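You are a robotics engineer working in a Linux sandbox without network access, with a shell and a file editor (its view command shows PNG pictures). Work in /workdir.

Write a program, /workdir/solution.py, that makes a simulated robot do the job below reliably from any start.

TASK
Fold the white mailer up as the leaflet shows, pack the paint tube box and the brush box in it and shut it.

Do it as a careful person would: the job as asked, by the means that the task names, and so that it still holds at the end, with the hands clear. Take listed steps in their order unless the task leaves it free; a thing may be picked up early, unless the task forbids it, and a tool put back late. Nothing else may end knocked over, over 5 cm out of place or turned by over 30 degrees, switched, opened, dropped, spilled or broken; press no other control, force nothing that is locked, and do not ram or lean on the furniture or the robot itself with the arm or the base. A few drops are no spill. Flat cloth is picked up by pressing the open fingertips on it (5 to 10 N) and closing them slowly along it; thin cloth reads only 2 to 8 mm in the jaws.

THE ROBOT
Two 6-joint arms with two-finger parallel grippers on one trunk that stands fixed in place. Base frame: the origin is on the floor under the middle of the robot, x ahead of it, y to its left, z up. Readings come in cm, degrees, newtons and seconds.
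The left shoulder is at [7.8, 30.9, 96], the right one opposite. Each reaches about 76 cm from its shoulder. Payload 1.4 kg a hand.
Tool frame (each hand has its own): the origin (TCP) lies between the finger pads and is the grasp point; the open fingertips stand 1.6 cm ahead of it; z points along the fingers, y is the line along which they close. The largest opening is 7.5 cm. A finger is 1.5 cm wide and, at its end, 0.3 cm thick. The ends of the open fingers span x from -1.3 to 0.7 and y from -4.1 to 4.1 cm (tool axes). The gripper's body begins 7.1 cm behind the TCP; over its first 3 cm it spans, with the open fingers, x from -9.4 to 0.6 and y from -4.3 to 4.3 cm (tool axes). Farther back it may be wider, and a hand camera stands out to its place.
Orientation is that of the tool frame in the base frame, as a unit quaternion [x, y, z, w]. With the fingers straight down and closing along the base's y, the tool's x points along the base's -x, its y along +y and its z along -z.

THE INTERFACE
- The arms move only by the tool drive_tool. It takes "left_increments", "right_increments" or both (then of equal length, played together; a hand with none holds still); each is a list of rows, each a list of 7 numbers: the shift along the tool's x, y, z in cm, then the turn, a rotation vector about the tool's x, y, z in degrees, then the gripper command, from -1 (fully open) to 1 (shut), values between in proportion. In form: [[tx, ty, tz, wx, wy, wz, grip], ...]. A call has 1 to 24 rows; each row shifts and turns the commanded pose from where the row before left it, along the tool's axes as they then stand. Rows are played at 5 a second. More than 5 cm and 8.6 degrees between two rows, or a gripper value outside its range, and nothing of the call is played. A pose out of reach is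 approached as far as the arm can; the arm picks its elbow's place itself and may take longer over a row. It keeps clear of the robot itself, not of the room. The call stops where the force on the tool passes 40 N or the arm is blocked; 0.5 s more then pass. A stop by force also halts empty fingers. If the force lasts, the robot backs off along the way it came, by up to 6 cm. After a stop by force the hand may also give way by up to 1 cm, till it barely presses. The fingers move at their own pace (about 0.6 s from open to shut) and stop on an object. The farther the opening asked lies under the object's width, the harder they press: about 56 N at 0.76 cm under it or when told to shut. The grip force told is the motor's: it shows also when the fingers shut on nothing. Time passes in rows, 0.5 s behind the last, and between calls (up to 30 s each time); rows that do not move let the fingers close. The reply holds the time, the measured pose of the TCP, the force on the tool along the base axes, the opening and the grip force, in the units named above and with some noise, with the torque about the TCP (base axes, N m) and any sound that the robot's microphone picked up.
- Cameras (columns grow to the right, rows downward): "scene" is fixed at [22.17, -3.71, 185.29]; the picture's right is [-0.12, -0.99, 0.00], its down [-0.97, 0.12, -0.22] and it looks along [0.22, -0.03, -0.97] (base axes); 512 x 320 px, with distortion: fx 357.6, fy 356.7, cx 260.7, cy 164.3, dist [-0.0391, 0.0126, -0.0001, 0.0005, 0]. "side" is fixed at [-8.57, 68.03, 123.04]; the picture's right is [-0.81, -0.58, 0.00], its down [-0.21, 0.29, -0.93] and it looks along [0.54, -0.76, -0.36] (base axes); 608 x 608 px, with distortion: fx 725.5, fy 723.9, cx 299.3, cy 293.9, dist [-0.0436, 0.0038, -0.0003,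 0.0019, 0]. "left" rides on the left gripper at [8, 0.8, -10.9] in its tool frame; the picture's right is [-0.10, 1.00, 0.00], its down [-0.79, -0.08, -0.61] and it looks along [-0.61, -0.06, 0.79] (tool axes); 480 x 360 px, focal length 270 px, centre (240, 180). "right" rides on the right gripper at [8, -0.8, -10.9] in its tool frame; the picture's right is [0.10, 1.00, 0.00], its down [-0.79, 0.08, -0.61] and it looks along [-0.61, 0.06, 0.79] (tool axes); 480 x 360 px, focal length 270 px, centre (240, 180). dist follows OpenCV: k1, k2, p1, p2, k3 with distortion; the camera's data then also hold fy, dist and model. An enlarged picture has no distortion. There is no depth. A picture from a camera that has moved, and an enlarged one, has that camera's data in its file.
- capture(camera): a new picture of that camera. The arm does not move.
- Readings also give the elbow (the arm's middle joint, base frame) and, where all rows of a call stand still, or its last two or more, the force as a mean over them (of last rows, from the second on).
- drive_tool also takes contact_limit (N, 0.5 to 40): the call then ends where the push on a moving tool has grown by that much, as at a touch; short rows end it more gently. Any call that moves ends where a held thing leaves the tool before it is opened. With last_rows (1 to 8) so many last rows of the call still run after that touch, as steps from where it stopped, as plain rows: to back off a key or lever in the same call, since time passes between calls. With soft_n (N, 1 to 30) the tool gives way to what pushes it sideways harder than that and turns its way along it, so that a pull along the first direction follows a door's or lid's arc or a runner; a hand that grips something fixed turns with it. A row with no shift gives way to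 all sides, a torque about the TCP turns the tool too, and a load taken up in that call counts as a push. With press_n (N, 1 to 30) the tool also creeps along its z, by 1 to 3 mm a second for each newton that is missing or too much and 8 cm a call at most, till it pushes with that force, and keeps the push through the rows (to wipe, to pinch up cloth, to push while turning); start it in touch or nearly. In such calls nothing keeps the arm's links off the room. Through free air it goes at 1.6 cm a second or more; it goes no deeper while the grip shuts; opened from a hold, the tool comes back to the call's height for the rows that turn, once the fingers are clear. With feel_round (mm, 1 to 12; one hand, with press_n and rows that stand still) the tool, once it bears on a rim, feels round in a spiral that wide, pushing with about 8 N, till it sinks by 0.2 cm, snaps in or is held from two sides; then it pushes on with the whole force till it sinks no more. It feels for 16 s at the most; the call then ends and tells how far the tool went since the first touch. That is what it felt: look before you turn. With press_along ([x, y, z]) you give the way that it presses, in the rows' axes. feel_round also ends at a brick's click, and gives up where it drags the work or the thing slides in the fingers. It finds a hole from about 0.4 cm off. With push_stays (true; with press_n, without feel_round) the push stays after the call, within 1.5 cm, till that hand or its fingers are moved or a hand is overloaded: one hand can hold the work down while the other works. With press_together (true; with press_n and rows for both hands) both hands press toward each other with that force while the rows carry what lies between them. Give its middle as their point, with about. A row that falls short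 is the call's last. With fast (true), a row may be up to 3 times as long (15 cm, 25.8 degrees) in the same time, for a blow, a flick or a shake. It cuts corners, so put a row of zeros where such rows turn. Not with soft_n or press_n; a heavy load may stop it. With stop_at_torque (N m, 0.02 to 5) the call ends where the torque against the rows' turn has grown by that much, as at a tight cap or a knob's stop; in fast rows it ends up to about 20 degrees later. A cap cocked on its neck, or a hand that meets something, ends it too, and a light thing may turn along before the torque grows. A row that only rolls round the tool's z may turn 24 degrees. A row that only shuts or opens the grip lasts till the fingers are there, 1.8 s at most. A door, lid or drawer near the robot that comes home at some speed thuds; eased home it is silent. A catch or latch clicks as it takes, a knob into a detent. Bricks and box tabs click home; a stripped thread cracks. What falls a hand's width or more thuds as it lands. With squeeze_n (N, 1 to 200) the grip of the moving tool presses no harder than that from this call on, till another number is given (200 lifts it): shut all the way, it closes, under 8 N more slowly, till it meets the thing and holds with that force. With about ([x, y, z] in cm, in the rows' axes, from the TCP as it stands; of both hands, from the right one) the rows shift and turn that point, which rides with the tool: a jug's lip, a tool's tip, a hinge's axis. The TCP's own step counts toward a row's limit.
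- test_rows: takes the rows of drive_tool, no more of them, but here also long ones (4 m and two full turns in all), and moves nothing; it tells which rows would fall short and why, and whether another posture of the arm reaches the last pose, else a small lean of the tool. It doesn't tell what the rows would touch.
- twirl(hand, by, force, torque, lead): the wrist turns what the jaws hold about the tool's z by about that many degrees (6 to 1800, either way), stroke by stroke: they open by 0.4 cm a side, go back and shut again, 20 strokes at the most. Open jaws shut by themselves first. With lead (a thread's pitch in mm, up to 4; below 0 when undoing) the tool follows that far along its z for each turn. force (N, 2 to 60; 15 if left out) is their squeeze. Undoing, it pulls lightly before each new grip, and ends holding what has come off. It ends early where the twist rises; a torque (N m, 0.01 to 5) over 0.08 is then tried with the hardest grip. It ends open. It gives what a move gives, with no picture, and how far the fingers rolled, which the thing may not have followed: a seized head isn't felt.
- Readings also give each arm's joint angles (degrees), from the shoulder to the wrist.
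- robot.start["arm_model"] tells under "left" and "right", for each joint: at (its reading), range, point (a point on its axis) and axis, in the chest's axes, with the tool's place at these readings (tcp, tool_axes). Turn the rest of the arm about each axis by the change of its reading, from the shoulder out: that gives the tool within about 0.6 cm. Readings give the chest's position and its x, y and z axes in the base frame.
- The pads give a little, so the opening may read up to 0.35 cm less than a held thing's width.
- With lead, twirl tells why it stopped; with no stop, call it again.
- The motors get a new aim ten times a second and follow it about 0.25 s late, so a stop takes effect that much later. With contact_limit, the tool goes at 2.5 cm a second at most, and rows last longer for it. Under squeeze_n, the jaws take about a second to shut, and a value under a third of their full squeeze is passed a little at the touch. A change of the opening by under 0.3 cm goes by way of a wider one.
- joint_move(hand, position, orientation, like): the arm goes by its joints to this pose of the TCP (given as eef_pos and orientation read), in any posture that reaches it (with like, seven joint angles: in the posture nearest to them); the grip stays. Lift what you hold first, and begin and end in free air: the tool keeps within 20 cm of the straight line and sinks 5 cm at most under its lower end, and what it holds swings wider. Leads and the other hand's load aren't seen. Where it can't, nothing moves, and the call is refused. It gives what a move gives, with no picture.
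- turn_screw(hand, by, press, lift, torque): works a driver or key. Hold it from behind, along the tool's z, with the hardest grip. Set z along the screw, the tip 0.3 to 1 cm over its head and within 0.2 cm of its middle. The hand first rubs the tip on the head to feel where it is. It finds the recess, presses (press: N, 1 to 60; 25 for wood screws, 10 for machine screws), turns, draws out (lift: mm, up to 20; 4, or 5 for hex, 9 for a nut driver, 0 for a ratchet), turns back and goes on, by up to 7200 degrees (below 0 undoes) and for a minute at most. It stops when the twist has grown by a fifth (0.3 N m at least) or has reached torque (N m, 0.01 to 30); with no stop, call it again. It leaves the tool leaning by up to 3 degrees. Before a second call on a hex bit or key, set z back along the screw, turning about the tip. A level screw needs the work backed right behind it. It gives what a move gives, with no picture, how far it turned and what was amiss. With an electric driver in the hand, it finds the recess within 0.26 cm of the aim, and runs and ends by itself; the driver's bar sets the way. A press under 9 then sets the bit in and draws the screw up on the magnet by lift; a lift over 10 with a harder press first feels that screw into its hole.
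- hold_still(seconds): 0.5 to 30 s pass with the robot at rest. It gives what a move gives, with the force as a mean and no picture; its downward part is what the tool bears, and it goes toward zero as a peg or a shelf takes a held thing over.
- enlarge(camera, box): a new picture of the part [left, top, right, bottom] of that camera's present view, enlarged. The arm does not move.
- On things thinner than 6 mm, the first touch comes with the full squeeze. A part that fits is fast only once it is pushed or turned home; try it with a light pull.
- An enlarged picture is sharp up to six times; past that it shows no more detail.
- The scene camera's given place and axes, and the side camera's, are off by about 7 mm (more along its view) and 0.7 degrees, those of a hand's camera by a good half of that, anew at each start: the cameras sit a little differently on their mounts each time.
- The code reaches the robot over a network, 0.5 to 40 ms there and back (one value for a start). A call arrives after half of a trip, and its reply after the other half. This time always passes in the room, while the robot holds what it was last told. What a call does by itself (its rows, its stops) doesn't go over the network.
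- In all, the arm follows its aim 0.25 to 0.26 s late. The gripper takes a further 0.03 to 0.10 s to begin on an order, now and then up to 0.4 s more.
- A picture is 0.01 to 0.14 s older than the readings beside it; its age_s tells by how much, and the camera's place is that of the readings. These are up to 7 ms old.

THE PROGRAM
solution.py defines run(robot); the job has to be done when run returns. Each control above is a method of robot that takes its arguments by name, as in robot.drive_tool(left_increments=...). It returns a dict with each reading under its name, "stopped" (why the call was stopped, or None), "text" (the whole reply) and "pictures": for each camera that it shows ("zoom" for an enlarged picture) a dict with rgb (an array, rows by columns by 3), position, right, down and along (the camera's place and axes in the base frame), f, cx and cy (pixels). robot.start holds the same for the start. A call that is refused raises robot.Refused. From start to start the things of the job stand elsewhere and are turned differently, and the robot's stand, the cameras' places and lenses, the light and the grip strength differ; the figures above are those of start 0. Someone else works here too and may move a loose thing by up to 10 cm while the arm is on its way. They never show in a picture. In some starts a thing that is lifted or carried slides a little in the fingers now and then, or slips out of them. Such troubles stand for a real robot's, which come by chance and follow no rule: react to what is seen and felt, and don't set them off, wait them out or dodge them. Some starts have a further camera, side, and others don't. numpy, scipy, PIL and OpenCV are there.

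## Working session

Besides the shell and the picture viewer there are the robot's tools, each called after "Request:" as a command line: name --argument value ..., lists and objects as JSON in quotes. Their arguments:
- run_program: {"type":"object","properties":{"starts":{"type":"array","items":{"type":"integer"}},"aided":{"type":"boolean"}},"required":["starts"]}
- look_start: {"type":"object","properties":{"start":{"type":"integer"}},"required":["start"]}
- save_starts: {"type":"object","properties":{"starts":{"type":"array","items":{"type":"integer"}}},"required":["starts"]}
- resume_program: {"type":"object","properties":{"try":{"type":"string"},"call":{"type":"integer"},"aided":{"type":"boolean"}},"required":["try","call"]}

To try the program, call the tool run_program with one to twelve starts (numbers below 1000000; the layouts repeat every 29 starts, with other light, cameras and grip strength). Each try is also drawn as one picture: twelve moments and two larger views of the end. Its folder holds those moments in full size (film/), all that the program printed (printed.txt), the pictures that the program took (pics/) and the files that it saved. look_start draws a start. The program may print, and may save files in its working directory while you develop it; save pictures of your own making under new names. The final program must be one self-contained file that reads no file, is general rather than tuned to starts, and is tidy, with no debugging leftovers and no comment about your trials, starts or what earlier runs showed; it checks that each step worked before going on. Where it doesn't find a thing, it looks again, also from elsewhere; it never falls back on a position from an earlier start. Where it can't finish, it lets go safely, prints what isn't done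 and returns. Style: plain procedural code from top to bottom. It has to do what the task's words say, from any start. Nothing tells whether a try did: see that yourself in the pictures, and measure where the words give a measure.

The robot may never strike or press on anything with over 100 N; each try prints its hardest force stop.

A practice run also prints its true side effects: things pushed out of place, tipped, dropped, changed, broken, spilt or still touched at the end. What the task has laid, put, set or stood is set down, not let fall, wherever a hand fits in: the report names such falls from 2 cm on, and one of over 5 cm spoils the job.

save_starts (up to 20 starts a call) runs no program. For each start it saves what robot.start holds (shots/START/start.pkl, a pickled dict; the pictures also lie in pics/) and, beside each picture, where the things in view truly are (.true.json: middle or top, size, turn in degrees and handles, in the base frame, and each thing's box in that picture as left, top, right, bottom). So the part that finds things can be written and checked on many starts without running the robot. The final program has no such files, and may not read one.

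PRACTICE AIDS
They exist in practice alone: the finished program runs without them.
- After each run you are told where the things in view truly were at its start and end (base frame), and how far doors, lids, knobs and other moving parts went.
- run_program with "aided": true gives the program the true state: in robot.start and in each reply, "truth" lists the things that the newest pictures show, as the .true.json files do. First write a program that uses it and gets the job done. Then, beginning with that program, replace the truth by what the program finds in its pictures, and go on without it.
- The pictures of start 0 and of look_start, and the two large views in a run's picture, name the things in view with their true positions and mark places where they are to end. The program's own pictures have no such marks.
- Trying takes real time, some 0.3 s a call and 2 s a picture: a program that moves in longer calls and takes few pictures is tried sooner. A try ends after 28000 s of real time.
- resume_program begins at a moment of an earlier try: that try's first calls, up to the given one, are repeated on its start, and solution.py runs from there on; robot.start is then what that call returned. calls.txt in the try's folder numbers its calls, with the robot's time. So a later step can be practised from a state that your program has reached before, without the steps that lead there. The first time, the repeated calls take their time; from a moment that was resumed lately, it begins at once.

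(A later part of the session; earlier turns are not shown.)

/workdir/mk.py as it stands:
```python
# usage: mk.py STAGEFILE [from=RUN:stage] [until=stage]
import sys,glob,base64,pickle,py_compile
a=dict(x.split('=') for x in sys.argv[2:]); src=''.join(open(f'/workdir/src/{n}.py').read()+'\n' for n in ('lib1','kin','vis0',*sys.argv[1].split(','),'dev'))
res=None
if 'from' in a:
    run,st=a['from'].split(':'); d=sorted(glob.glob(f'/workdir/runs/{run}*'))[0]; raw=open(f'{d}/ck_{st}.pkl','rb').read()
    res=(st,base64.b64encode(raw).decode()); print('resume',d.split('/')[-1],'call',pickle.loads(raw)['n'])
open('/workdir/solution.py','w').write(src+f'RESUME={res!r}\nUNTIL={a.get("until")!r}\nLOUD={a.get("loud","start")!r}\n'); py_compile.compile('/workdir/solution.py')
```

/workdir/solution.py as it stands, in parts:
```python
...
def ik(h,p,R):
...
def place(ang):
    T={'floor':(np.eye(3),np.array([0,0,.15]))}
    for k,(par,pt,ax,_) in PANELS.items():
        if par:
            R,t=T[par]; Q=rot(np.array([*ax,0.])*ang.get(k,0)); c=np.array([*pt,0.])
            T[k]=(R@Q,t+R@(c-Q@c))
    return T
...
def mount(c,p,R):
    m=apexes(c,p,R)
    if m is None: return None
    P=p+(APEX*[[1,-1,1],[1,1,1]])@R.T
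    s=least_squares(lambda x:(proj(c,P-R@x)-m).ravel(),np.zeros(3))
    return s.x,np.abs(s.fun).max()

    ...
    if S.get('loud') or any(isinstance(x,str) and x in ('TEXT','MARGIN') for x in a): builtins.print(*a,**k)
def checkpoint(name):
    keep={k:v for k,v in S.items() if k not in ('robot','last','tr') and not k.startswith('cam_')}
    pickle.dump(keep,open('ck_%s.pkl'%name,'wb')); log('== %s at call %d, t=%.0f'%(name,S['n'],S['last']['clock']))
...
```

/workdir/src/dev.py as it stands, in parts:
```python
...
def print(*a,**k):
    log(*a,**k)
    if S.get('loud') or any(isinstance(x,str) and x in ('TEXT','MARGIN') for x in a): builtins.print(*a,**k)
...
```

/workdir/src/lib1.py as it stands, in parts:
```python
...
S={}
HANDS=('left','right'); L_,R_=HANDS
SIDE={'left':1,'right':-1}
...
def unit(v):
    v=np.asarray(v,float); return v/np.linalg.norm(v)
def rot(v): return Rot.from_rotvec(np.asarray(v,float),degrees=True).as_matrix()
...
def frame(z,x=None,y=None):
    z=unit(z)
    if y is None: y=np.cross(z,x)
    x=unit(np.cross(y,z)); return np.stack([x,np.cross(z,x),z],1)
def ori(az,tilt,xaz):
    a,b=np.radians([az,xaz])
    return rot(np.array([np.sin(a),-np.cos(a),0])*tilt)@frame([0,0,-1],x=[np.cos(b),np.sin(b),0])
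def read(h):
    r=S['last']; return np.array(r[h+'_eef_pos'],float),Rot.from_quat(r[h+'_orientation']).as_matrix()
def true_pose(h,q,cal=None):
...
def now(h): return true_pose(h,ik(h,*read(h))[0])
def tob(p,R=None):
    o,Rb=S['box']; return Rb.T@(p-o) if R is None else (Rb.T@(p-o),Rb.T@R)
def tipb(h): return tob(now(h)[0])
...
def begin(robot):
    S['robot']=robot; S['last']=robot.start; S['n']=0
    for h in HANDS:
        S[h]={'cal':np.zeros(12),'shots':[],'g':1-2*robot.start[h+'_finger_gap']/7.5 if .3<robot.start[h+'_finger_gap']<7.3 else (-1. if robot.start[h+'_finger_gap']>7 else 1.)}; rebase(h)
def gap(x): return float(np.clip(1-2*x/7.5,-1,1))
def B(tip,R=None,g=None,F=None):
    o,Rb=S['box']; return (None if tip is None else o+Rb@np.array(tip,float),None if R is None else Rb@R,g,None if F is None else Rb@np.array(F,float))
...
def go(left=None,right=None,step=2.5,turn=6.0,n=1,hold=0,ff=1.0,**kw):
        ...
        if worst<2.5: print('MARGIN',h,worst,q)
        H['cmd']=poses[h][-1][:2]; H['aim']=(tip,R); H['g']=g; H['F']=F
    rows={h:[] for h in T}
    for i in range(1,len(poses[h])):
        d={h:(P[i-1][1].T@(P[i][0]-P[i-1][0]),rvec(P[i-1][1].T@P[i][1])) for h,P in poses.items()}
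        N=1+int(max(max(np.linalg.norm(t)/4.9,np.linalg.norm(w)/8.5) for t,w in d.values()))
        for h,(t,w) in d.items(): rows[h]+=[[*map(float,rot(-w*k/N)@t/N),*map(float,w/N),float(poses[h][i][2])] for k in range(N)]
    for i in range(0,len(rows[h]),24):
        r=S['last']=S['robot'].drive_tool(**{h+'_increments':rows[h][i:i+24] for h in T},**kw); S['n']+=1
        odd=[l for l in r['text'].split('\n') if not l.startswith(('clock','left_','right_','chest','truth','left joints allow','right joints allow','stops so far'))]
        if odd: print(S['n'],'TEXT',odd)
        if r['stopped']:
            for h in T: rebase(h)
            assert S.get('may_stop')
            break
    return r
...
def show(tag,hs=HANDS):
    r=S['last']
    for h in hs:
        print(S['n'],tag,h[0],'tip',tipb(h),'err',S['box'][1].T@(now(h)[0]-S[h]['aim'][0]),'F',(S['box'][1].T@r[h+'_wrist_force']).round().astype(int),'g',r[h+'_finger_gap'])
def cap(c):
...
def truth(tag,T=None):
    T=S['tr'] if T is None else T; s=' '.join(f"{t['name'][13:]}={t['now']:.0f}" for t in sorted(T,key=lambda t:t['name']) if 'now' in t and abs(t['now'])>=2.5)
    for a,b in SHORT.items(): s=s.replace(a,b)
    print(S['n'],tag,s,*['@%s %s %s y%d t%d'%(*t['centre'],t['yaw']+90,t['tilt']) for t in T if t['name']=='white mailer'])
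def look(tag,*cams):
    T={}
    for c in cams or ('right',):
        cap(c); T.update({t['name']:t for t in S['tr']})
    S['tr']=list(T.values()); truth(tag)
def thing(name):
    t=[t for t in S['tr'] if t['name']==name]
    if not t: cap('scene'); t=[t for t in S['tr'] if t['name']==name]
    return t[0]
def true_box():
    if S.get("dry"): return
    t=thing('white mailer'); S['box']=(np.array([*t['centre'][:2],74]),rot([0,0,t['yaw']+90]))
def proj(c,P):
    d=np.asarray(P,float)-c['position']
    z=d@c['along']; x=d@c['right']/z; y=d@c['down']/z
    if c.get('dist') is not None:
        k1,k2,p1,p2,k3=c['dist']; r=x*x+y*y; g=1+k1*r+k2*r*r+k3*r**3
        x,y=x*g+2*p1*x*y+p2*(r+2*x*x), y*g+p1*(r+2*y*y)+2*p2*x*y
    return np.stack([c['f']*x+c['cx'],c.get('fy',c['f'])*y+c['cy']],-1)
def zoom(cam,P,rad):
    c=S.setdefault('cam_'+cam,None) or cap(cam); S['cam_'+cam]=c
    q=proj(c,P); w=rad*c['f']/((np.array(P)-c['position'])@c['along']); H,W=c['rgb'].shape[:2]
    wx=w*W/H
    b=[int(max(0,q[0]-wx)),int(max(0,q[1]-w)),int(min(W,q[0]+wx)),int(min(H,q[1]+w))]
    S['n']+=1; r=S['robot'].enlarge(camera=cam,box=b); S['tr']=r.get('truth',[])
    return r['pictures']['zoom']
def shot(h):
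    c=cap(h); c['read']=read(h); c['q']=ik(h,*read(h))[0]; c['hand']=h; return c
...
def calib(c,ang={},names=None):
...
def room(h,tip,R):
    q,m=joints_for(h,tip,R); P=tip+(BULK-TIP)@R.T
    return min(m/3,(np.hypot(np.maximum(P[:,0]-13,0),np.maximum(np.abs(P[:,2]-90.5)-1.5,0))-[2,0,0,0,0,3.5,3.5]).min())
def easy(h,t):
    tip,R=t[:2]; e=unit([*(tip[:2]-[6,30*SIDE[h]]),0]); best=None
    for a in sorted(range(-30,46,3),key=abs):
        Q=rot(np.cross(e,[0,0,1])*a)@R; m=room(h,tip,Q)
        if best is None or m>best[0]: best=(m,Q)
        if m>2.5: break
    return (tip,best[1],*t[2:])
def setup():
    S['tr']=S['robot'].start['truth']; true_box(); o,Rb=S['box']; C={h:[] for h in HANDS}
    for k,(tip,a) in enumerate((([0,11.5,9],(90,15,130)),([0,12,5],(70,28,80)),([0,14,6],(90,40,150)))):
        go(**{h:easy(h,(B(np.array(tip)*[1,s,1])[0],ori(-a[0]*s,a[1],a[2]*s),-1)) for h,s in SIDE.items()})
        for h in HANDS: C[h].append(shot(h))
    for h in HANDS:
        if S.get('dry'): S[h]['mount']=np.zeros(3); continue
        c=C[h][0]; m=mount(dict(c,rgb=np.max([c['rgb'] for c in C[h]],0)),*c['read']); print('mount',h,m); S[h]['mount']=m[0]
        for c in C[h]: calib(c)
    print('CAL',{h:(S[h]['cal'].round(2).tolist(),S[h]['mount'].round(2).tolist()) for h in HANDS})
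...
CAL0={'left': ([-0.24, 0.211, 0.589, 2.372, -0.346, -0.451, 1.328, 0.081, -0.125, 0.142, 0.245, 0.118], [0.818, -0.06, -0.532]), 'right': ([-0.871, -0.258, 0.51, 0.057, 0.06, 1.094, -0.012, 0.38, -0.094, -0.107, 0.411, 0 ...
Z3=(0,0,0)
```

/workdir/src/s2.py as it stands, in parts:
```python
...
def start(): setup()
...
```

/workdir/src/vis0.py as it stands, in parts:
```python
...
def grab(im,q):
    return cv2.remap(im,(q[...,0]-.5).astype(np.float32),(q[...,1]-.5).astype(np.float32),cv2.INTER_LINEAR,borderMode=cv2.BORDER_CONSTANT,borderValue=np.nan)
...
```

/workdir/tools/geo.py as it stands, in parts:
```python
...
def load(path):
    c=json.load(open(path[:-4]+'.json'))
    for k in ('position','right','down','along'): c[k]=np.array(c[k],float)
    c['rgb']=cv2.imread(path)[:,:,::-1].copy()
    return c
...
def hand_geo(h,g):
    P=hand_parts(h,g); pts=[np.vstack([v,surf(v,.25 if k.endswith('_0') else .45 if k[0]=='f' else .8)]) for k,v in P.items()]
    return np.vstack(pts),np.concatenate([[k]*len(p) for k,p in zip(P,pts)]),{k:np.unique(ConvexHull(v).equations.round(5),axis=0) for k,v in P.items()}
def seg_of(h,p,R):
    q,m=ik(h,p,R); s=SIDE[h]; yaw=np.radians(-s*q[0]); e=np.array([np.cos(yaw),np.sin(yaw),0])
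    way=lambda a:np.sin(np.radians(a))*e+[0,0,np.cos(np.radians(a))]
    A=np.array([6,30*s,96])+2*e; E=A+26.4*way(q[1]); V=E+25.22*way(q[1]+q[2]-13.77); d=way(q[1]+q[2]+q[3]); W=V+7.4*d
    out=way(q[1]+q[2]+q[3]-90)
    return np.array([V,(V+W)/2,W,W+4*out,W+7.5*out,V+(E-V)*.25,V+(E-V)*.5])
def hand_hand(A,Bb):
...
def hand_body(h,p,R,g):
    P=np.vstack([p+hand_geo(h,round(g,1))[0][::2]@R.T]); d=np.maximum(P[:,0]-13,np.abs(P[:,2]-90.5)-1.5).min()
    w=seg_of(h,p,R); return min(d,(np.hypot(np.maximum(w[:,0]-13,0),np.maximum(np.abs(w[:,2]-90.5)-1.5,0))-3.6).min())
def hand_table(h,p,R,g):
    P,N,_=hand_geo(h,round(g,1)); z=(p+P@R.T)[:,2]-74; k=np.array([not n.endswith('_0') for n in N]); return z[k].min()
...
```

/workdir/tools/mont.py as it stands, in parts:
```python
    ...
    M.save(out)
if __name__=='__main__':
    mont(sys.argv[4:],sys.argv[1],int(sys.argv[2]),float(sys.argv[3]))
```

View /workdir/v/m.png

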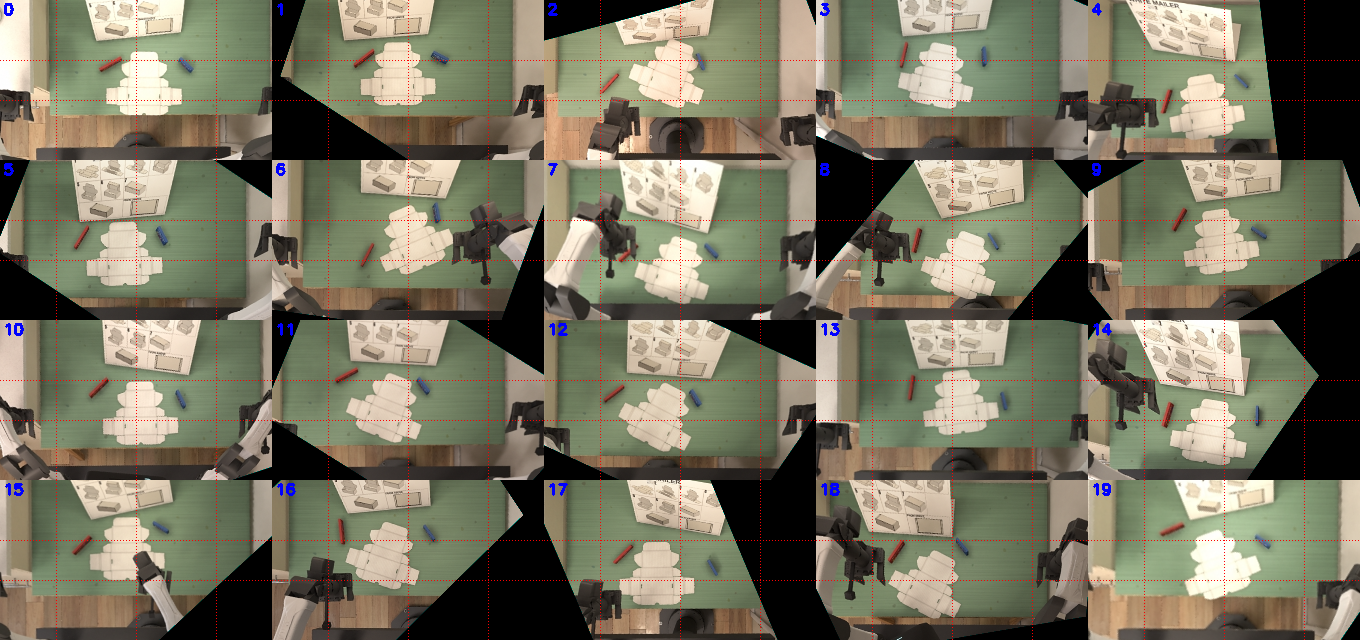

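```bash
cd /workdir; cat > tools/lf.py <<'E'
exec(open('/workdir/tools/geo.py').read())
def ray(c,q):
    K=np.array([[c['f'],0,c['cx']],[0,c.get('fy',c['f']),c['cy']],[0,0,1]]); x,y=cv2.undistortPoints(np.array([[q]],float),K,np.array(c['dist'],float))[0,0]
    return unit(c['along']+x*np.array(c['right'])+y*np.array(c['down']))
c=load('runs/043_start0/pics/000_scene.png')
on=lambda q:(lambda d:c['position']+d*(74-c['position'][2])/d[2])(ray(c,np.array(q)/1.25))
BL,BR=on((208,132)),on((369,112)); t=unit(BR-BL); d=ray(c,np.array((176,23))/1.25); TL=c['position']+d*((BL-c['position'])@t)/(d@t)
print(BL,BR,TL,np.linalg.norm(TL-BL),np.degrees(np.arctan2(np.linalg.norm((TL-BL)[:2]),TL[2]-74)))
out={}
for n in range(20):
    st=pickle.load(open(f'shots/{n}/start.pkl','rb')); c=st['pictures']['scene']; T={t['name']:t for t in json.load(open(f'shots/{n}/pics/000_scene.true.json'))['things']}
    k=3.; X,Y=np.meshgrid(np.arange(10,90,1/k),np.arange(-68,68,1/k),indexing='ij')
    im=np.nan_to_num(grab(c['rgb'].astype(np.float32),proj(c,np.stack([X,Y,X*0+74],-1)))); x0,y0=T['white mailer']['centre'][:2]
    w=(im[...,0]>.96*im[...,1])&(im.min(2)>110); w=cv2.morphologyEx(w.astype(np.uint8),cv2.MORPH_CLOSE,np.ones((3,3)))
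    w[np.abs(Y)>40]=0
    _,lab=cv2.connectedComponents(cv2.erode(w,np.ones((2,2)))); own=lab[int((x0-10)*k),int((y0+68)*k)]
    cnt=np.bincount(lab[X>x0+24]); cnt[[0,own] if own<len(cnt) else 0]=0; m=lab==cnt.argmax()
    ys=np.nonzero(m.sum(0)>12)[0]; f=X[m[:,ys].argmax(0),0]; yy=Y[0,ys]; a=np.polyfit(yy[len(ys)//4:-len(ys)//4],f[len(ys)//4:-len(ys)//4],1)
    ok=np.abs(f-np.polyval(a,yy))<1.5; out[n]=[round(float(v),1) for v in (np.polyval(a,yy[ok][0]),yy[ok][0],np.polyval(a,yy[ok][-1]),yy[ok][-1])]; print(n,x0,y0,out[n],round(min(out[n][0],out[n][2])-x0))
json.dump(out,open('tools/leaf.json','w'))
E
python3 tools/lf.py
```

```text
[71.4 21.8 74. ] [ 71.7 -21.6  74. ] [88.  22.  97.8] 29.03412449674907 34.89800545782583
0 41.1 -4.9 [74.3, -22.0, 70.1, 20.3] 29
1 46.3 4.8 [73.6, -9.7, 70.6, 32.3] 24
2 48.6 7.9 [10.0, -68.0, 10.0, 67.7] -39
3 46.5 9.5 [75.9, -16.7, 72.4, 25.0] 26
4 32.0 8.4 [59.7, -5.0, 66.0, 36.7] 28
5 37.4 7.3 [63.5, -14.0, 59.8, 28.3] 22
6 45.8 -4.6 [71.4, -18.7, 74.5, 23.7] 26
7 28.4 5.0 [53.7, -13.7, 65.2, 27.0] 25
8 31.9 -2.1 [69.9, -35.3, 61.4, 6.0] 30
9 42.7 1.8 [75.3, -27.3, 69.7, 14.3] 27
10 37.7 -2.8 [62.9, -26.0, 68.9, 15.7] 25
11 40.1 12.0 [67.8, -13.7, 70.3, 29.0] 28
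12 36.7 13.3 [61.3, -15.3, 64.3, 26.7] 25
13 43.4 -4.2 [67.9, -25.0, 66.3, 17.0] 23
14 29.6 8.1 [52.6, -9.7, 58.9, 33.0] 23
15 49.0 3.8 [79.4, -17.0, 70.8, 23.3] 22
16 46.7 13.9 [77.8, -10.3, 73.9, 31.0] 27
17 38.4 11.6 [62.8, -19.7, 69.9, 22.3] 24
18 33.4 14.0 [62.4, 0.7, 64.6, 40.0] 29
19 42.1 -0.9 [79.4, -24.3, 70.3, 17.7] 28
```

```bash
cd /workdir; cat > src/aid.py <<'E'
NAMES={'front wall':'front','back wall':'back','lid':'lid','tuck flap':'tuck'}
for _n,_w in (('L','left'),('R','right')):
    NAMES.update({_w+' '+a:b+_n for a,b in (('front ear','fear'),('back ear','bear'),('outer wall','outer'),('wall top','top'),('inner wall','inner'),('lid wing','wing'))})
def packed(c): return dict(c,rgb=cv2.imencode('.png',c['rgb'])[1])
def gather(cams,centre,rad=17):
    C={};T={}
    for c in cams:
        if c=='scene': S['cam_scene']=S['robot'].start['pictures']['scene'] if 'cam_scene' not in S else S['cam_scene']; C[c]=zoom('scene',centre,rad)
        else: C[c]=shot(c)
        T.update({t['name']:t for t in S['tr']})
    S['tr']=list(T.values()); return C
def dump(tag,C,**k):
    pickle.dump(dict(k,tag=tag,C={n:packed(c) for n,c in C.items()},truth=S['tr'],box=S['box'],ang=dict(S['ang']),hands={h:dict(cal=S[h]['cal'],mount=S[h].get('mount'),q=ik(h,*read(h))[0],gap=S['last'][h+'_finger_gap']) for h in HANDS}),open('d%03d_%s.pkl'%(S['n'],tag),'wb'))
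def measure(tag,*free,**ang):
    S['ang'].update(ang)
    if S.get('dry'): return
    C=gather((*HANDS,'scene'),S['box'][0]+S['box'][1]@[3,0,3]); dump(tag,C,free=free); truth(tag); true_box()
    for t in S['tr']:
        if NAMES.get(t['name'][13:]) in free: S['ang'][NAMES[t['name'][13:]]]=t['now']
def find_item(h,tag):
    name=ITEMS[h][0]
    if S.get('dry'): t=thing(name); return S['item'].get(h,(np.array(t['centre'][:2]),(t['yaw']+90)%180-90))
    if tag!='first': dump('item_'+tag,gather((h,),None),hand=h,prior=S['item'][h])
    t=thing(name); S['item'][h]=(np.array(t['centre'][:2]),(t['yaw']+90)%180-90); return S['item'][h]
def start():
    S['tr']=S['robot'].start['truth']; true_box(); S['ang']={}; S['item']={}; C={h:[] for h in HANDS}; o=S['box'][0]; S['home']=o.copy(); S['s']=1 if o[1]>2 else -1
    go(**{h:(np.array([np.clip(now(h)[0][0],26,34),22.*s,97]),ori(0,0,180),-1) for h,s in SIDE.items()},step=4,turn=8)
    for k,(tip,a) in enumerate((([0,11.5,9],(90,15,130)),([0,12,6.5],(70,28,80)),([0,14,7],(90,40,150)))):
        go(**{h:easy(h,(B(np.array(tip)*[1,s,1])[0],ori(-a[0]*s,a[1],a[2]*s),-1)) for h,s in SIDE.items()},step=3.5,turn=8)
        if k==0 and not S.get('dry'): dump('start',gather(('scene',),o+S['box'][1]@[6,0,0],24),scene=packed(S['robot'].start['pictures']['scene']))
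        for h in HANDS: C[h].append(shot(h))
    if S.get('dry'): return
    dump('calib',{h+str(k):c for h in HANDS for k,c in enumerate(C[h])})
    for h in HANDS:
        c=C[h][0]; m=mount(dict(c,rgb=np.max([c['rgb'] for c in C[h]],0)),*c['read']); print('mount',h,m); S[h]['mount']=m[0]
        for c in C[h]: calib(c)
E
cat > src/s3.py <<'E'
def about(t,point,turn,shift=Z3):
    o,Rb=S['box']; c=o+Rb@np.array(point,float); Q=rot(Rb@np.array(turn,float)); return (c+Q@(t[0]-c)+Rb@np.array(shift,float),Q@t[1],*t[2:])
def by(t,*shift): return about(t,Z3,Z3,shift)
def back_off(t,d,g=None): return (t[0]-d*t[1][:,2],t[1],t[2] if g is None else gap(g),Z3)
def polar(side,r,a,v,off=0):
    a=np.radians(a); return np.array([side*(4.4+r*np.cos(a)+off*np.sin(a)),v,.15+r*np.sin(a)-off*np.cos(a)])
def on(panel,u,v,off=0):
    R,t=place(S['ang'])[panel]; return R@[u,v,off]+t
def sides():
    s=S['s']; return s,HANDS[::s][0],HANDS[::s][1]
def key(name,h): return name+h[0].upper()
def flank(s,lean,fwd): return ori(-90*s,lean,180)@rot([0,-fwd,0])
def plane(t,a,lean,flip=1):
    l=np.radians(lean); t,a=np.array(t,float),np.array(a,float); return frame(-np.sin(l)*t-np.cos(l)*a,x=flip*(np.cos(l)*t-np.sin(l)*a))
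def upw(side,a): a=np.radians(a); return np.array([side*np.cos(a),0,np.sin(a)])
def tangent(side,a,T=1): a=np.radians(a); return T*np.array([-side*np.sin(a),0,np.cos(a)])
def carry(x,y,yaw): S['box']=(np.array([x,y,74.]),rot([0,0,yaw]))
def wait(t): S['last']=S['robot'].hold_still(seconds=t); S['n']+=1
def jaws(h): return S['last'][h+'_finger_gap']
ITEMS={R_:('paint tube box',4.),L_:('brush box',3.)}
def item_pose(h,xy,az,lean,g,z=0): return (np.array([*xy,74+ITEMS[h][1]-2.2+z]),ori(az,lean,az+180),g,Z3)
def pick(tag,lean=None):
    T={}
    for h in HANDS:
        xy,az=find_item(h,'first') if tag=='park' else S['item'][h]
        S[h]['lean']=lean or next((a for a in range(0,50,3) if min(room(h,*item_pose(h,xy,az,a,0,z)[:2]) for z in (0,8))>2),45)
        T[h]=item_pose(h,xy,az,S[h]['lean'],gap(5),7)
    go(**T,step=3.5,turn=8,squeeze_n=200)
    T={h:(*find_item(h,tag),S[h]['lean']) for h in HANDS}
    go(**{h:[item_pose(h,*T[h],gap(4),3.5),item_pose(h,*T[h],gap(4))] for h in T},n=3)
    go(**{h:(None,None,1) for h in T},n=5,squeeze_n=25)
    go(**{h:item_pose(h,*T[h],1,2 if tag=='park' else 9) for h in T}); print('picked',[jaws(h) for h in HANDS])
def park():
    pick('park'); x0,y0=S['home'][:2]
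    T={h:(np.array([np.clip(x0+14,50,54),y]),0,S[h]['lean']) for h,y in ((L_,y0+34),(R_,min(y0-34,-32)))}
    go(**{h:[item_pose(h,*T[h],1,2),item_pose(h,*T[h],1,.3)] for h in T},step=3); go(**{h:item_pose(h,*T[h],1) for h in T},n=3)
    go(**{h:(None,None,gap(4)) for h in T},n=3,squeeze_n=200); go(**{h:item_pose(h,*T[h],gap(4),8) for h in T}); S['item']={h:T[h][:2] for h in T}
    for h in HANDS: print('parked',find_item(h,'parked'))
def pad(s,v,w,lean=8,fwd=-3,yaw=15,F=Z3,g=3,U=2.6,grip=None):
    R=rot([0,0,-s*yaw])@ori(-90*s,lean,180)@rot([0,-fwd,0]); return B(np.array([U,v*s,w])-s*R[:,1]*g/2+.6*R[:,0],R,gap(g) if grip is None else grip,F)
def scoop():
    s,A,Bk=sides(); low=.02
    for k in range(4):
        go(**{h:pad(s,19.5,6) for h,s in SIDE.items()},step=3.5,turn=8); measure('flat')
        go(**{h:pad(s,19.3,.6) for h,s in SIDE.items()})
        go(**{h:[pad(s,19.1,low),pad(s,19.1,low,F=[0,0,-1.5])] for h,s in SIDE.items()},step=.3,n=2); show('down')
        go(**{h:pad(s,18.55,low,F=[0,-2.5*s,-1]) for h,s in SIDE.items()},n=4); show('in')
        go(**{A:[pad(s,18.45,1.8,F=[0,-2.5*s,0]),pad(s,18.45,1.8,8,30,15,F=[0,-2.5*s,0]),pad(s,18.45,1.8,50,30,0,F=[0,-2.5*s,0])]},step=.6,turn=8)
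        go(**{A:[pad(s,16,1.2,50,30,0,F=[0,-s,0]),pad(s,14.8,.6,50,30,0,F=[0,-s,0])]},step=.6)
        go(**{A:[pad(s,14.8,.6,50,30,0,g=g) for g in (2.4,1.8,1.2,.6)]+[pad(s,14.8,.6,50,30,0,g=.3,grip=1)]},n=2,hold=2); show('scooped',[A])
        go(**{Bk:[pad(-s,19.5,2),pad(-s,16,9)]})
        if jaws(A)>.1 or S.get('dry'): break
        go(**{A:[pad(s,14.8,1.5,50,30,0),pad(s,17,6,50,30,0)]}); print('TEXT','SCOOP MISSED')
    else: raise RuntimeError('scoop')
    measure('held',**{key('inner',A):22,key('top',A):16}); S['grip']=tob(*now(A))
def held(g=1): return B(*S['grip'],g,Z3)
def crease():
    s,A,Bk=sides(); x0=S['home'][0]
    carry(min(x0-2,max(39,x0-7)),4*s,0); go(**{A:by(held(),0,0,.2)})
    path=[about(held(),[4.4,0,0],[0,b,0],[0,0,-.3*b/45]) for b in np.linspace(0,45,5)]
    go(**{A:path},hold=8); go(**{A:path[::-1],Bk:B([-1.8,-7*s,8],ori(90*s,40,-90*s),gap(4),Z3)}); measure('down','back',back=11)
    go(**{Bk:[B([-1.8,-6*s,3]),B([-1.8,-6*s,.8])]}); go(**{Bk:B([-1.8,-6*s,.25],F=[0,0,-10])},n=4)
    t=by(held(gap(3)),0,0,.5); go(**{A:t},n=3); go(**{A:[by(t,0,5.5*s,.3),by(t,0,6*s,6)]}); S['ang'].update({key('inner',A):11,key('top',A):5})
def lifter(s,a,r,v,g,lean=50,fwd=0,T=0,drop=0,grip=None):
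    z=flank(s,lean,fwd)[:,2]; R=frame(z,y=-s*tangent(1,a))
    off=.15+(6.73-v)*.83*np.cos(np.radians(a))+drop
    return B(polar(1,r,a,v*s,off)-s*R[:,1]*g/2,R,gap(g) if grip is None else grip,tangent(1,a,T))
def lid_up():
    s,A,Bk=sides(); entry=lambda:lifter(s,10,14.7,5.3,3,50,15,0,.3)
    go(**{A:by(entry(),0,7*s,6)}); measure('free','back')
    go(**{A:[by(entry(),0,3.5*s,0),entry()]})
    go(**{A:[lifter(s,a,14.7,5.3,3,50,15*max(0,1-a/50),1.5) for a in np.linspace(10,88,10)]})
    go(**{A:[lifter(s,90,13,4,3,52,0,1.5),lifter(s,90,11.2,1.5,3,55,0,1.5)]})
    go(**{A:[lifter(s,90,11.2,1.5,g,55,0,1.5) for g in (2,1)]+[lifter(s,90,11.2,1.5,.3,55,0,1.5,0,1)]},n=2,hold=2); show('gripped',[A]); measure('gripped',back=88)
    assert jaws(A)>.1 or S.get('dry')
    S['grip']=(np.array([4.4,tipb(A)[1],tipb(A)[2]]),tob(*S[A]['aim'])[1])
def lid_at(wall,lid,F=Z3,z=0):
    t=about(B(*S['grip'],1,F),[4.4,0,5.02],[0,90-lid,0]); return by(t,*(polar(1,4.87,wall,0)-[4.4,0,5.02-z]))
def hold_down(wall=88,lid=88,N=14): return lid_at(wall,lid,[-N*np.cos(np.radians(wall)),0,-N])
def station(s): carry(np.clip(S['home'][0]-4,42.5,44),4*s,10*s)
def zfold():
    s,A,Bk=sides()
    go(**{A:lid_at(90,90,[-2,0,-7])},n=3); go(**{Bk:[B([-1.8,-6*s,1],F=Z3),B([-3,-12*s,8]),B([-2,-20*s,14],ori(90*s,40,-90*s),-1)]})
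    for a,l in ((110,105),(130,120),(150,128),(168,130)):
        go(**{A:lid_at(a,l,tangent(1,a,3+(a-110)*.06)-(6-(a-110)*.08)*upw(1,a))},n=5)
    go(**{A:(None,None,None,S[A]['F']+[0,0,-2.5])},n=3); show('fold',[A]); wait(30); look('fold',A)
    go(**{A:[lid_at(130,110),lid_at(95,92)]},n=3); go(**{A:lid_at(90,90,z=1.5)})
    station(s); go(**{A:[lid_at(90,90,z=1.5),lid_at(90,90),hold_down()],Bk:B([-2,-18*s,11],ori(90*s,42,-90*s))}); measure('station','back',back=85); show('station',[A])
def front_at(s,a,g,off=0,r=3,grip=None):
    return B(polar(-1,r,a,3*s)+off*tangent(-1,a),plane([0,s,0],upw(-1,a),42),gap(g) if grip is None else grip,Z3)
def front():
    s,A,Bk=sides(); s=-s; w,l=78,72
    t=front_at(s,45,6,1.5); go(**{A:[lid_at(88,88),lid_at(w,l,z=3.3)],Bk:[by(t,0,14*s,8),by(t,0,12*s,.5)]})
    go(**{Bk:t},step=1.5)
    go(**{A:[lid_at(w,l,z=z) for z in (2,1,0)]+[hold_down(N=5)],Bk:[front_at(s,45,5,1),front_at(s,45,3.5,.4),front_at(s,45,1.5),front_at(s,45,.3,grip=1)]},n=3,hold=3); show('front',[Bk])
    go(**{A:hold_down(),Bk:[front_at(s,a,.3,grip=1) for a in (55,65,75,85,95,100)]})
    go(**{Bk:[front_at(s,75,.3,grip=1),front_at(s,65,3),front_at(s,65,3,0,8)]},n=3); measure('creased','front','back',front=41,back=82)
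def shove(s,a,T=0):
    p=polar(-1,4.87,a,3*s,.5)-1.1*upw(-1,78) if a<78 else polar(-1,3.9,a,3*s,.4)
    return B(p,plane([0,s,0],upw(-1,78),32),1,tangent(-1,max(a-8,85),T))
def over():
    s,A,Bk=sides(); s=-s; a=S['ang']['front']; t=shove(s,a); T=4
    go(**{A:hold_down(),Bk:[by(t,-1.2,0,4),by(t,-1.2,0,0)]})
    go(**{Bk:[shove(s,a,3) for a in np.linspace(a,90,4)]},n=2); aim=90; trail=''
    for k in range(12):
        p=tipb(Bk); a=np.degrees(np.arctan2(p[2]-.15,-4.4-p[0]))%360+6; T=np.clip(T+.1*(aim-a),2,12); trail+='(%.0f r%.1f T%.0f)'%(a,np.hypot(p[2]-.15,p[0]+4.4),T)
        if a>144: break
        aim=min(a+15,154); go(**{Bk:shove(s,aim,T)},n=2)
    print(trail); wait(30); look('over',A)
    go(**{Bk:[shove(s,130,3),shove(s,100,1),shove(s,70),by(shove(s,70),0,3*s,5)]},n=3); measure('front','front','back',front=89,back=88,fearL=-10,fearR=-10)
def wrap(h,o,t,n,a,lean,flip,push=1,lead=0,low=0,r=2.6,deep=2.6,pinch=2):
    o,t,n,a=[np.array(x,float) for x in (o,t,n,a)]; R=plane(t,a,lean,flip)
    def P(T,N,g,back=0,grip=None,f=0,k=0): return B(o+T*t+(N-g/2)*n-back*R[:,2]-k*low*a,rot(np.cross(n,a)*lead*k)@R,gap(g) if grip is None else grip,f*unit(T*n-N*t))
    go(**{h:[P(r,-2,0,6,k=1),P(r,-2,0,k=1)]},turn=8)
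    go(**{h:[P(r,-.3,0,f=push,k=1),P(.9*r,.43*r,0,f=push,k=1),P(.6*r,.8*r,0,f=push,k=1),*[P(1.2,2.2,1.1*j,f=push,k=1-j/4) for j in (1,2,3,4)],P(.3,2.5,4.4,f=push),P(-.8,2.5,4,f=push),P(-1.6,2.4,3,f=push),P(-deep,2.3,2.7)]},n=2)
    go(**{h:[P(-deep,1.4,1.7),P(-deep,.6,.9),P(-deep,.45,.6,grip=1)]},n=2,hold=pinch); show('pinched',[h])
    return [P(-deep,1.4,2),P(-deep,2.4,4),P(1,2.6,4.4),P(3,2.6,4.4,5)]
def ear(h,side):
    s=SIDE[h]; wall=S['ang']['front' if side<0 else 'back']; name=key('fear' if side<0 else 'bear',h)
    out=wrap(h,polar(side,2.5,wall,8*s),[0,s,0],tangent(side,wall),upw(side,wall),*((48,1,1.5,18,1,3) if side<0 else (42,-1)))
    go(**{h:out},n=2); measure(name,name,'front','back',**{name:92})
def fear():
    s,A,Bk=sides(); go(**{A:hold_down()}); ear(Bk,-1)
def bear():
    s,A,Bk=sides(); go(**{A:hold_down(88,84),Bk:[B([-2,-18*s,12]),B([2,-18*s,10],flank(-s,45,0))]},turn=8); S['ang']['back']=88; ear(Bk,1)
def roller(s,v,w,lean,g,F=Z3,grip=None,fwd=33,u=0):
    R=flank(s,lean,fwd); return B(np.array([u,v*s,w])+s*R[:,1]*g/2,R,gap(g) if grip is None else grip,F)
def roll(h):
    s=SIDE[h]; arc=lambda a,r=8.3:(8.3+r*np.cos(np.radians(a))+.45*np.sin(np.radians(a)),.15+r*np.sin(np.radians(a))-.45*np.cos(np.radians(a)))
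    go(**{h:[roller(s,*arc(a),l,0,fwd=f) for a,l,f in ((15,50,15),(30,48,20),(45,42,25),(60,35,30),(75,25,33),(90,18,33))]},n=2)
    go(**{h:[roller(s,v,w,l,g,F) for v,w,l,g,F in ((7.5,8,18,2,[0,-2*s,0]),(6,7.2,18,3.8,[0,-1.5*s,-1]),(5,5.6,18,4.8,[0,0,-2]),(4.9,4,14,4.6,[0,0,-2]),(5.2,2.2,6,4,[0,0,-1]))]},n=3)
    go(**{h:[roller(s,6.3,2.4,2,2.5),roller(s,7.1,2.4,0,1.5),roller(s,7.5,2.4,0,.95,grip=1)]},n=3,hold=2,squeeze_n=200); show('pinched',[h])
    for k in range(3):
        r=go(**{h:[roller(s,7.5,1.4,0,.95,[0,0,-10],grip=1)]},n=4,hold=2,squeeze_n=8); show('dragged',[h])
        if 'click' in r['text'] or S.get('dry'): break
        go(**{h:[roller(s,7.5,2.4,0,.95,grip=gap(1.4)),roller(s,7.5,2.4,0,.95,grip=1)]},n=3,hold=2,squeeze_n=200)
    else: look('no click',*HANDS); raise RuntimeError('click')
    S['ang'].update({key('outer',h):90,key('top',h):82,key('inner',h):98,key('fear',h):90,key('bear',h):90})
def side(raised,lowered):
    s,A,Bk=sides(); s=-s; under=lambda v,w=.7:roller(s,v,w,50,0,fwd=15)
    go(**{A:raised,Bk:[under(20.5,8),under(20.5)]},turn=8)
    go(**{Bk:under(16.6)},step=1); go(**{A:lowered()}); measure('under','front','back',**{key('outer',Bk):5,key('top',Bk):5,key('inner',Bk):8 if S['ang'].get(key('inner',Bk)) else 4}); go(**{A:lowered()[-1]},n=2)
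    roll(Bk)
def side1(): side([lid_at(88,88),lid_at(80,76,z=2.2)],lambda:[lid_at(88,88),hold_down(90,90)])
def wall_at(z=0,N=0): return by(B(*S['grip'],1,[0,0,-N]),0,0,z)
def swap():
    s,A,Bk=sides()
    go(**{Bk:[roller(-s,7.1,2,0,1.8),roller(-s,7.1,1.8,0,1.8,fwd=48,u=1.3),roller(-s,7.5,1.8,0,.95,grip=1,fwd=48,u=1.3)]},n=3,hold=4,squeeze_n=30)
    t=lid_at(88,88); go(**{A:t},n=2); go(**{A:(None,None,gap(3))},n=2); go(**{A:[back_off(t,10,3),B([-2,19*s,12],plane([0,s,0],[0,0,1],48))]}); measure('swapped','front','back')
    S['s']=-s; s,A,Bk=sides(); S['grip']=(tipb(A),tob(*S[A]['aim'])[1])
    go(**{A:wall_at(1.2)}); station(s); go(**{A:[wall_at(1.2),wall_at(0,8)],Bk:B([-2,-19*s,12])}); measure('station2')
def ears2():
    s,A,Bk=sides(); ear(Bk,-1); go(**{Bk:[B([-2,-18*s,12]),B([2,-18*s,10],flank(-s,45,0))]},turn=8); ear(Bk,1)
def side2(): side(wall_at(2.2),lambda:[wall_at(0,8)])
def pack():
    s,A,Bk=sides()
    go(**{Bk:[roller(-s,7.1,1.8,0,1.8),roller(-s,7.1,8,0,1.8),roller(-s,20,12,15,3)]},n=3,squeeze_n=200)
    go(**{A:wall_at(1)}); carry(max(40,S['home'][0]-6),0,0); go(**{A:[wall_at(1),wall_at(0,1)]}); t=wall_at(); t=(*t[:2],gap(1.9),Z3)
    go(**{A:t},n=3,squeeze_n=200); go(**{A:[by(t,0,0,7),roller(s,20,12,15,3)]}); measure('tray')
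    pick('pack',24)
    for h,u,tilt in ((L_,1.3,8),(R_,-1.6,0)):
        s=SIDE[h]; w=ITEMS[h][1]-2.2+.3
        at=lambda v,z,g=1,F=Z3:B([u-np.sin(np.radians(tilt))*(w+z)*.5,v*s,w+z],rot([0,-tilt,0])@ori(-90*s,24,90*s),g,F)
        go(**{h:[at(18,9),at(0,7)]},step=3,turn=8); measure('carried'+h[0])
        go(**{h:[at(0,6),at(0,.6)]},step=1.5); go(**{h:at(0,0,1,[0,0,-1.5])},n=3); show('set',[h])
        go(**{h:at(0,.1,gap(2))},n=4,squeeze_n=200); go(**{h:[at(0,7,gap(2)),at(16,9,gap(3))]},step=2)
    measure('packed'); print([(t['name'],tob(np.array(t['centre'])),t.get('tilt')) for t in S['tr'] if t['name'].endswith('box')])
def lid_grip(h,g,F=Z3,grip=None):
    s=SIDE[h]; return B(on('lid',10.7,5.4*s),plane([0,s,0],[0,0,1],65),gap(g) if grip is None else grip,F)
def tuck():
    s,A,Bk=sides(); S['ang']['lid']=3
    go(**{A:[back_off(lid_grip(A,3.5),9),lid_grip(A,3.5)]},turn=8); go(**{A:[lid_grip(A,1.5),lid_grip(A,.3,Z3,1),lid_grip(A,.3,[0,0,-8],1)]},n=3); show('lid',[A]); measure('lid','lid')
    R=place(S['ang'])['lid'][0]
    out=wrap(Bk,on('lid',17.8,-2*s),R[:,0],R[:,2],[0,-s,0],35,-1,push=2); look('tuck',A); wait(30); look('tuck',A)
    go(**{Bk:out},n=2); measure('tuck','tuck','lid',tuck=100)
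def wing(h):
    s=SIDE[h]; R=place(S['ang'])['lid'][0]
    return wrap(h,on('lid',12.1,7.27*s),[0,s,0],R[:,2],R[:,0],65,1,r=2.3,deep=2.3)
def wings():
    s,A,Bk=sides(); go(**{Bk:B([7,-16*s,15],plane([0,-s,0],[0,0,1],60))}); out={Bk:wing(Bk)}
    go(**{Bk:(None,None,None,np.array([0,0,-6.])),A:lid_grip(A,.3,Z3,1)},n=2); go(**{A:[lid_grip(A,3),back_off(lid_grip(A,3),9)]},n=3); measure('wing','lid',**{key('wing',Bk):172})
    out[A]=wing(A); go(**{Bk:(None,None,None,Z3)},n=2); go(**out,n=2); measure('wings','wingL','wingR','tuck','lid',wingL=95,wingR=95)
def pusher(s,a,F=Z3,r=6.5,off=.6): return B(on('back',9.3,2*s)+r*upw(1,90+a)-off*tangent(1,90+a),plane([0,s,0],[0,0,1],50),1,F)
def close():
    s,A,Bk=sides(); block=B(on('front',-8.3,-3.5*s,-.55),plane([0,-s,0],upw(-1,80),48),1,Z3)
    go(**{A:[by(pusher(s,-10),1.5,14*s,6),by(pusher(s,-10),.5,0,2),pusher(s,-10)],Bk:[by(block,-2,-8*s,6),by(block,-1.5,0,0),block]})
    go(**{A:[pusher(s,a) for a in range(0,56,11)]},n=2); measure('half','lid','tuck',lid=55)
    for a in (65,75,85):
        go(**{A:pusher(s,a,[0,0,-1])},n=3); look('closing',*HANDS)
    go(**{A:pusher(s,92,[0,0,-5])},n=4,hold=3); look('closed',*HANDS); show('closed',[A])
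    go(**{A:pusher(s,92,[0,0,-12])},n=4,hold=3); look('pressed',*HANDS)
    go(**{A:[pusher(s,85),by(pusher(s,85),0,10*s,9)],Bk:[by(block,-1.5,0,0),by(block,-3,-10*s,9)]},n=3); measure('shut',lid=90); wait(10); look('end','scene',*HANDS)
STAGES=[start,park,scoop,crease,lid_up,zfold,front,over,fear,bear,side1,swap,ears2,side2,pack,tuck,wings,close]
E
cat > tools/dry.py <<'E'
# dry run of solution.py against a kinematic stand-in: reach, hand-hand, trunk, table, leaflet, item clearances per call
import sys
exec(open('/workdir/tools/geo.py').read())
LEAF=json.load(open('/workdir/tools/leaf.json')); LEAF['2']=[77,-18,71,24]
def where():
    f=sys._getframe()
    while f and not (f.f_back and f.f_back.f_code.co_name=='run'): f=f.f_back
    return '%s:%d'%(f.f_code.co_name,f.f_lineno-f.f_code.co_firstlineno)
class Fake:
    class Refused(Exception): pass
    def __init__(s,n):
        s.start=pickle.load(open(f'/workdir/shots/{n}/start.pkl','rb')); s.start['truth']=json.load(open(f'/workdir/shots/{n}/pics/000_scene.true.json'))['things']
        s.P={h:[np.array(s.start[h+'_eef_pos']),Rot.from_quat(s.start[h+'_orientation']).as_matrix(),7.5] for h in HANDS}; s.n=0; s.id=n; s.out={}; s.rows=0
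    def reply(s):
        r={'stopped':None,'text':'','truth':s.start['truth'],'clock':0}
        for h,(p,R,g) in s.P.items(): r.update({h+'_eef_pos':p,h+'_orientation':Rot.from_matrix(R).as_quat(),h+'_finger_gap':g,h+'_wrist_force':np.zeros(3),h+'_grip_force':0})
        return r
    def note(s,k,v,lim,*info):
        w=where()
        if v<lim and v<s.out.get((w,k),(99,))[0]: s.out[w,k]=(round(float(v),1),*info)
    def drive_tool(s,**kw):
        s.n+=1; N=max(len(kw.get(h+'_increments',[])) for h in HANDS); s.rows+=N; st=where().split(':')[0]
        for i in range(N):
            for h in HANDS:
                if h+'_increments' in kw:
                    r=np.array(kw[h+'_increments'][i]); p,R,g=s.P[h]; assert np.linalg.norm(r[:3])<=5 and np.linalg.norm(r[3:6])<=8.6,r
                    s.P[h]=[p+R@r[:3],R@rot(r[3:6]),round((1-r[6])*3.75)]
                    q,m=ik(h,*s.P[h][:2]); s.note('reach',m,3,h[0],q.round().astype(int).tolist())
                    if (N-1-i)%2: continue
                    s.note('body',hand_body(h,*s.P[h]),1.5,h[0]); s.note('table',hand_table(h,*s.P[h]),.4,h[0])
                    X=s.P[h][0]+hand_geo(h,s.P[h][2])[0][::3]@s.P[h][1].T; W=seg_of(h,*s.P[h][:2])
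                    a,b,c,d=LEAF[str(s.id)]; t=unit([c-a,d-b,0]); n=np.array([t[1],-t[0],0]); n=-n*np.cos(.61)+[0,0,np.sin(.61)]
                    for Y,rad in ((X,0),(W,3.6)):
                        e=Y-[a,b,74]; l=e@t; s.note('leaf',np.hypot(np.maximum(e@n,0),np.maximum(np.maximum(-l,l-43),0)).min()-rad,1.5,h[0],rad)
                    if st not in ('start','park','pack','tuck','wings','close'):
                        for xy,az in s.G['S']['item'].values(): s.note('item',(np.abs(X-[*xy,76])-[6,.6,2]).max(1).min(),2,h[0])
            if (N-1-i)%2==0 and np.linalg.norm(s.P['left'][0]-s.P['right'][0])<30: s.note('hh',*(lambda d:(d[0],1.5,d[1]))(hand_hand(s.P['left'],s.P['right'])))
        return s.reply()
    def hold_still(s,**k): s.n+=1; return s.reply()
    def capture(s,camera): s.n+=1; return dict(s.reply(),pictures={camera:s.start['pictures'][camera]})
if __name__=='__main__':
  for n in sys.argv[1:] or ['0']:
    G={}; exec(open('/workdir/solution.py').read(),G); G['print']=lambda *a,**k:None; G['KP']=1e9; G['RESUME']=None; G['S']['dry']=0; tb=G['true_box']; G['true_box']=lambda:(tb(),G['S'].update(dry=1)); G['checkpoint']=lambda n:None
    F=Fake(int(n)); F.G=G; G['run'](F); print('start',n,G['S']['home'][:2],'rows',F.rows,'calls',F.n)
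    for (w,k),v in F.out.items(): print('  ',w,k,*v)
E
python3 - <<'E'
s=open('/workdir/src/lib1.py').read()
s=s[:s.index('def setup():')]+'Z3=(0,0,0)\n'
open('/workdir/src/lib1.py','w').write(s)
E
python3 mk.py aid,s3 loud=pack; time python3 tools/dry.py 0 7 16
```

```text
Traceback (most recent call last):
  File "/workdir/tools/dry.py", line 44, in <module>
    F=Fake(int(n)); F.G=G; G['run'](F); print('start',n,G['S']['home'][:2],'rows',F.rows,'calls',F.n)
                           ~~~~~~~~^^^
  File "<string>", line 554, in run
  File "<string>", line 377, in park
  File "<string>", line 373, in pick
  File "<string>", line 56, in go
TypeError: unsupported operand type(s) for -: 'tuple' and 'tuple'

real	0m1.454s
user	0m1.214s
sys	0m0.286s
```

```bash
cd /workdir; sed -i 's/^Z3=(0,0,0)/Z3=np.zeros(3)/' src/lib1.py; python3 mk.py aid,s3 loud=pack; (python3 tools/dry.py 0 16 > /tmp/a.txt 2>&1 &  python3 tools/dry.py 7 > /tmp/b.txt 2>&1; wait); cat /tmp/a.txt /tmp/b.txt
```

```text
start 0 [41.1 -4.9] rows 1163 calls 165
   side1:0 item 0.8 l
start 16 [46.7 13.9] rows 1174 calls 166
   scoop:3 reach -4.9 l [0, 80, 14, 93, 85, -34]
   scoop:4 reach -2.2 l [0, 82, 14, 90, 85, -33]
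   scoop:5 reach 0.0 l [0, 86, 14, 87, 85, -33]
   scoop:6 reach 0.0 l [0, 86, 14, 86, 84, -33]
   scoop:7 reach -0.4 l [1, 83, 14, 88, 85, -32]
start 7 [28.4  5. ] rows 1170 calls 166
   scoop:4 body 0.8 r
   scoop:5 body 1.3 r
   scoop:6 body 1.4 r
   scoop:10 body 0.9 r
   crease:4 body 1.5 r
   crease:6 table 0.3 l
   zfold:4 reach -15.7 l [61, 39, 181, -104, 85, -48]
   zfold:4 body -3.6 l
   zfold:5 reach -14.9 l [60, 37, 181, -103, 85, -48]
   zfold:5 body -3.4 l
   zfold:6 reach -4.6 l [56, 23, 180, -86, 80, -47]
   zfold:6 body -2.1 l
   bear:1 leaf -0.7 r 3.6
```

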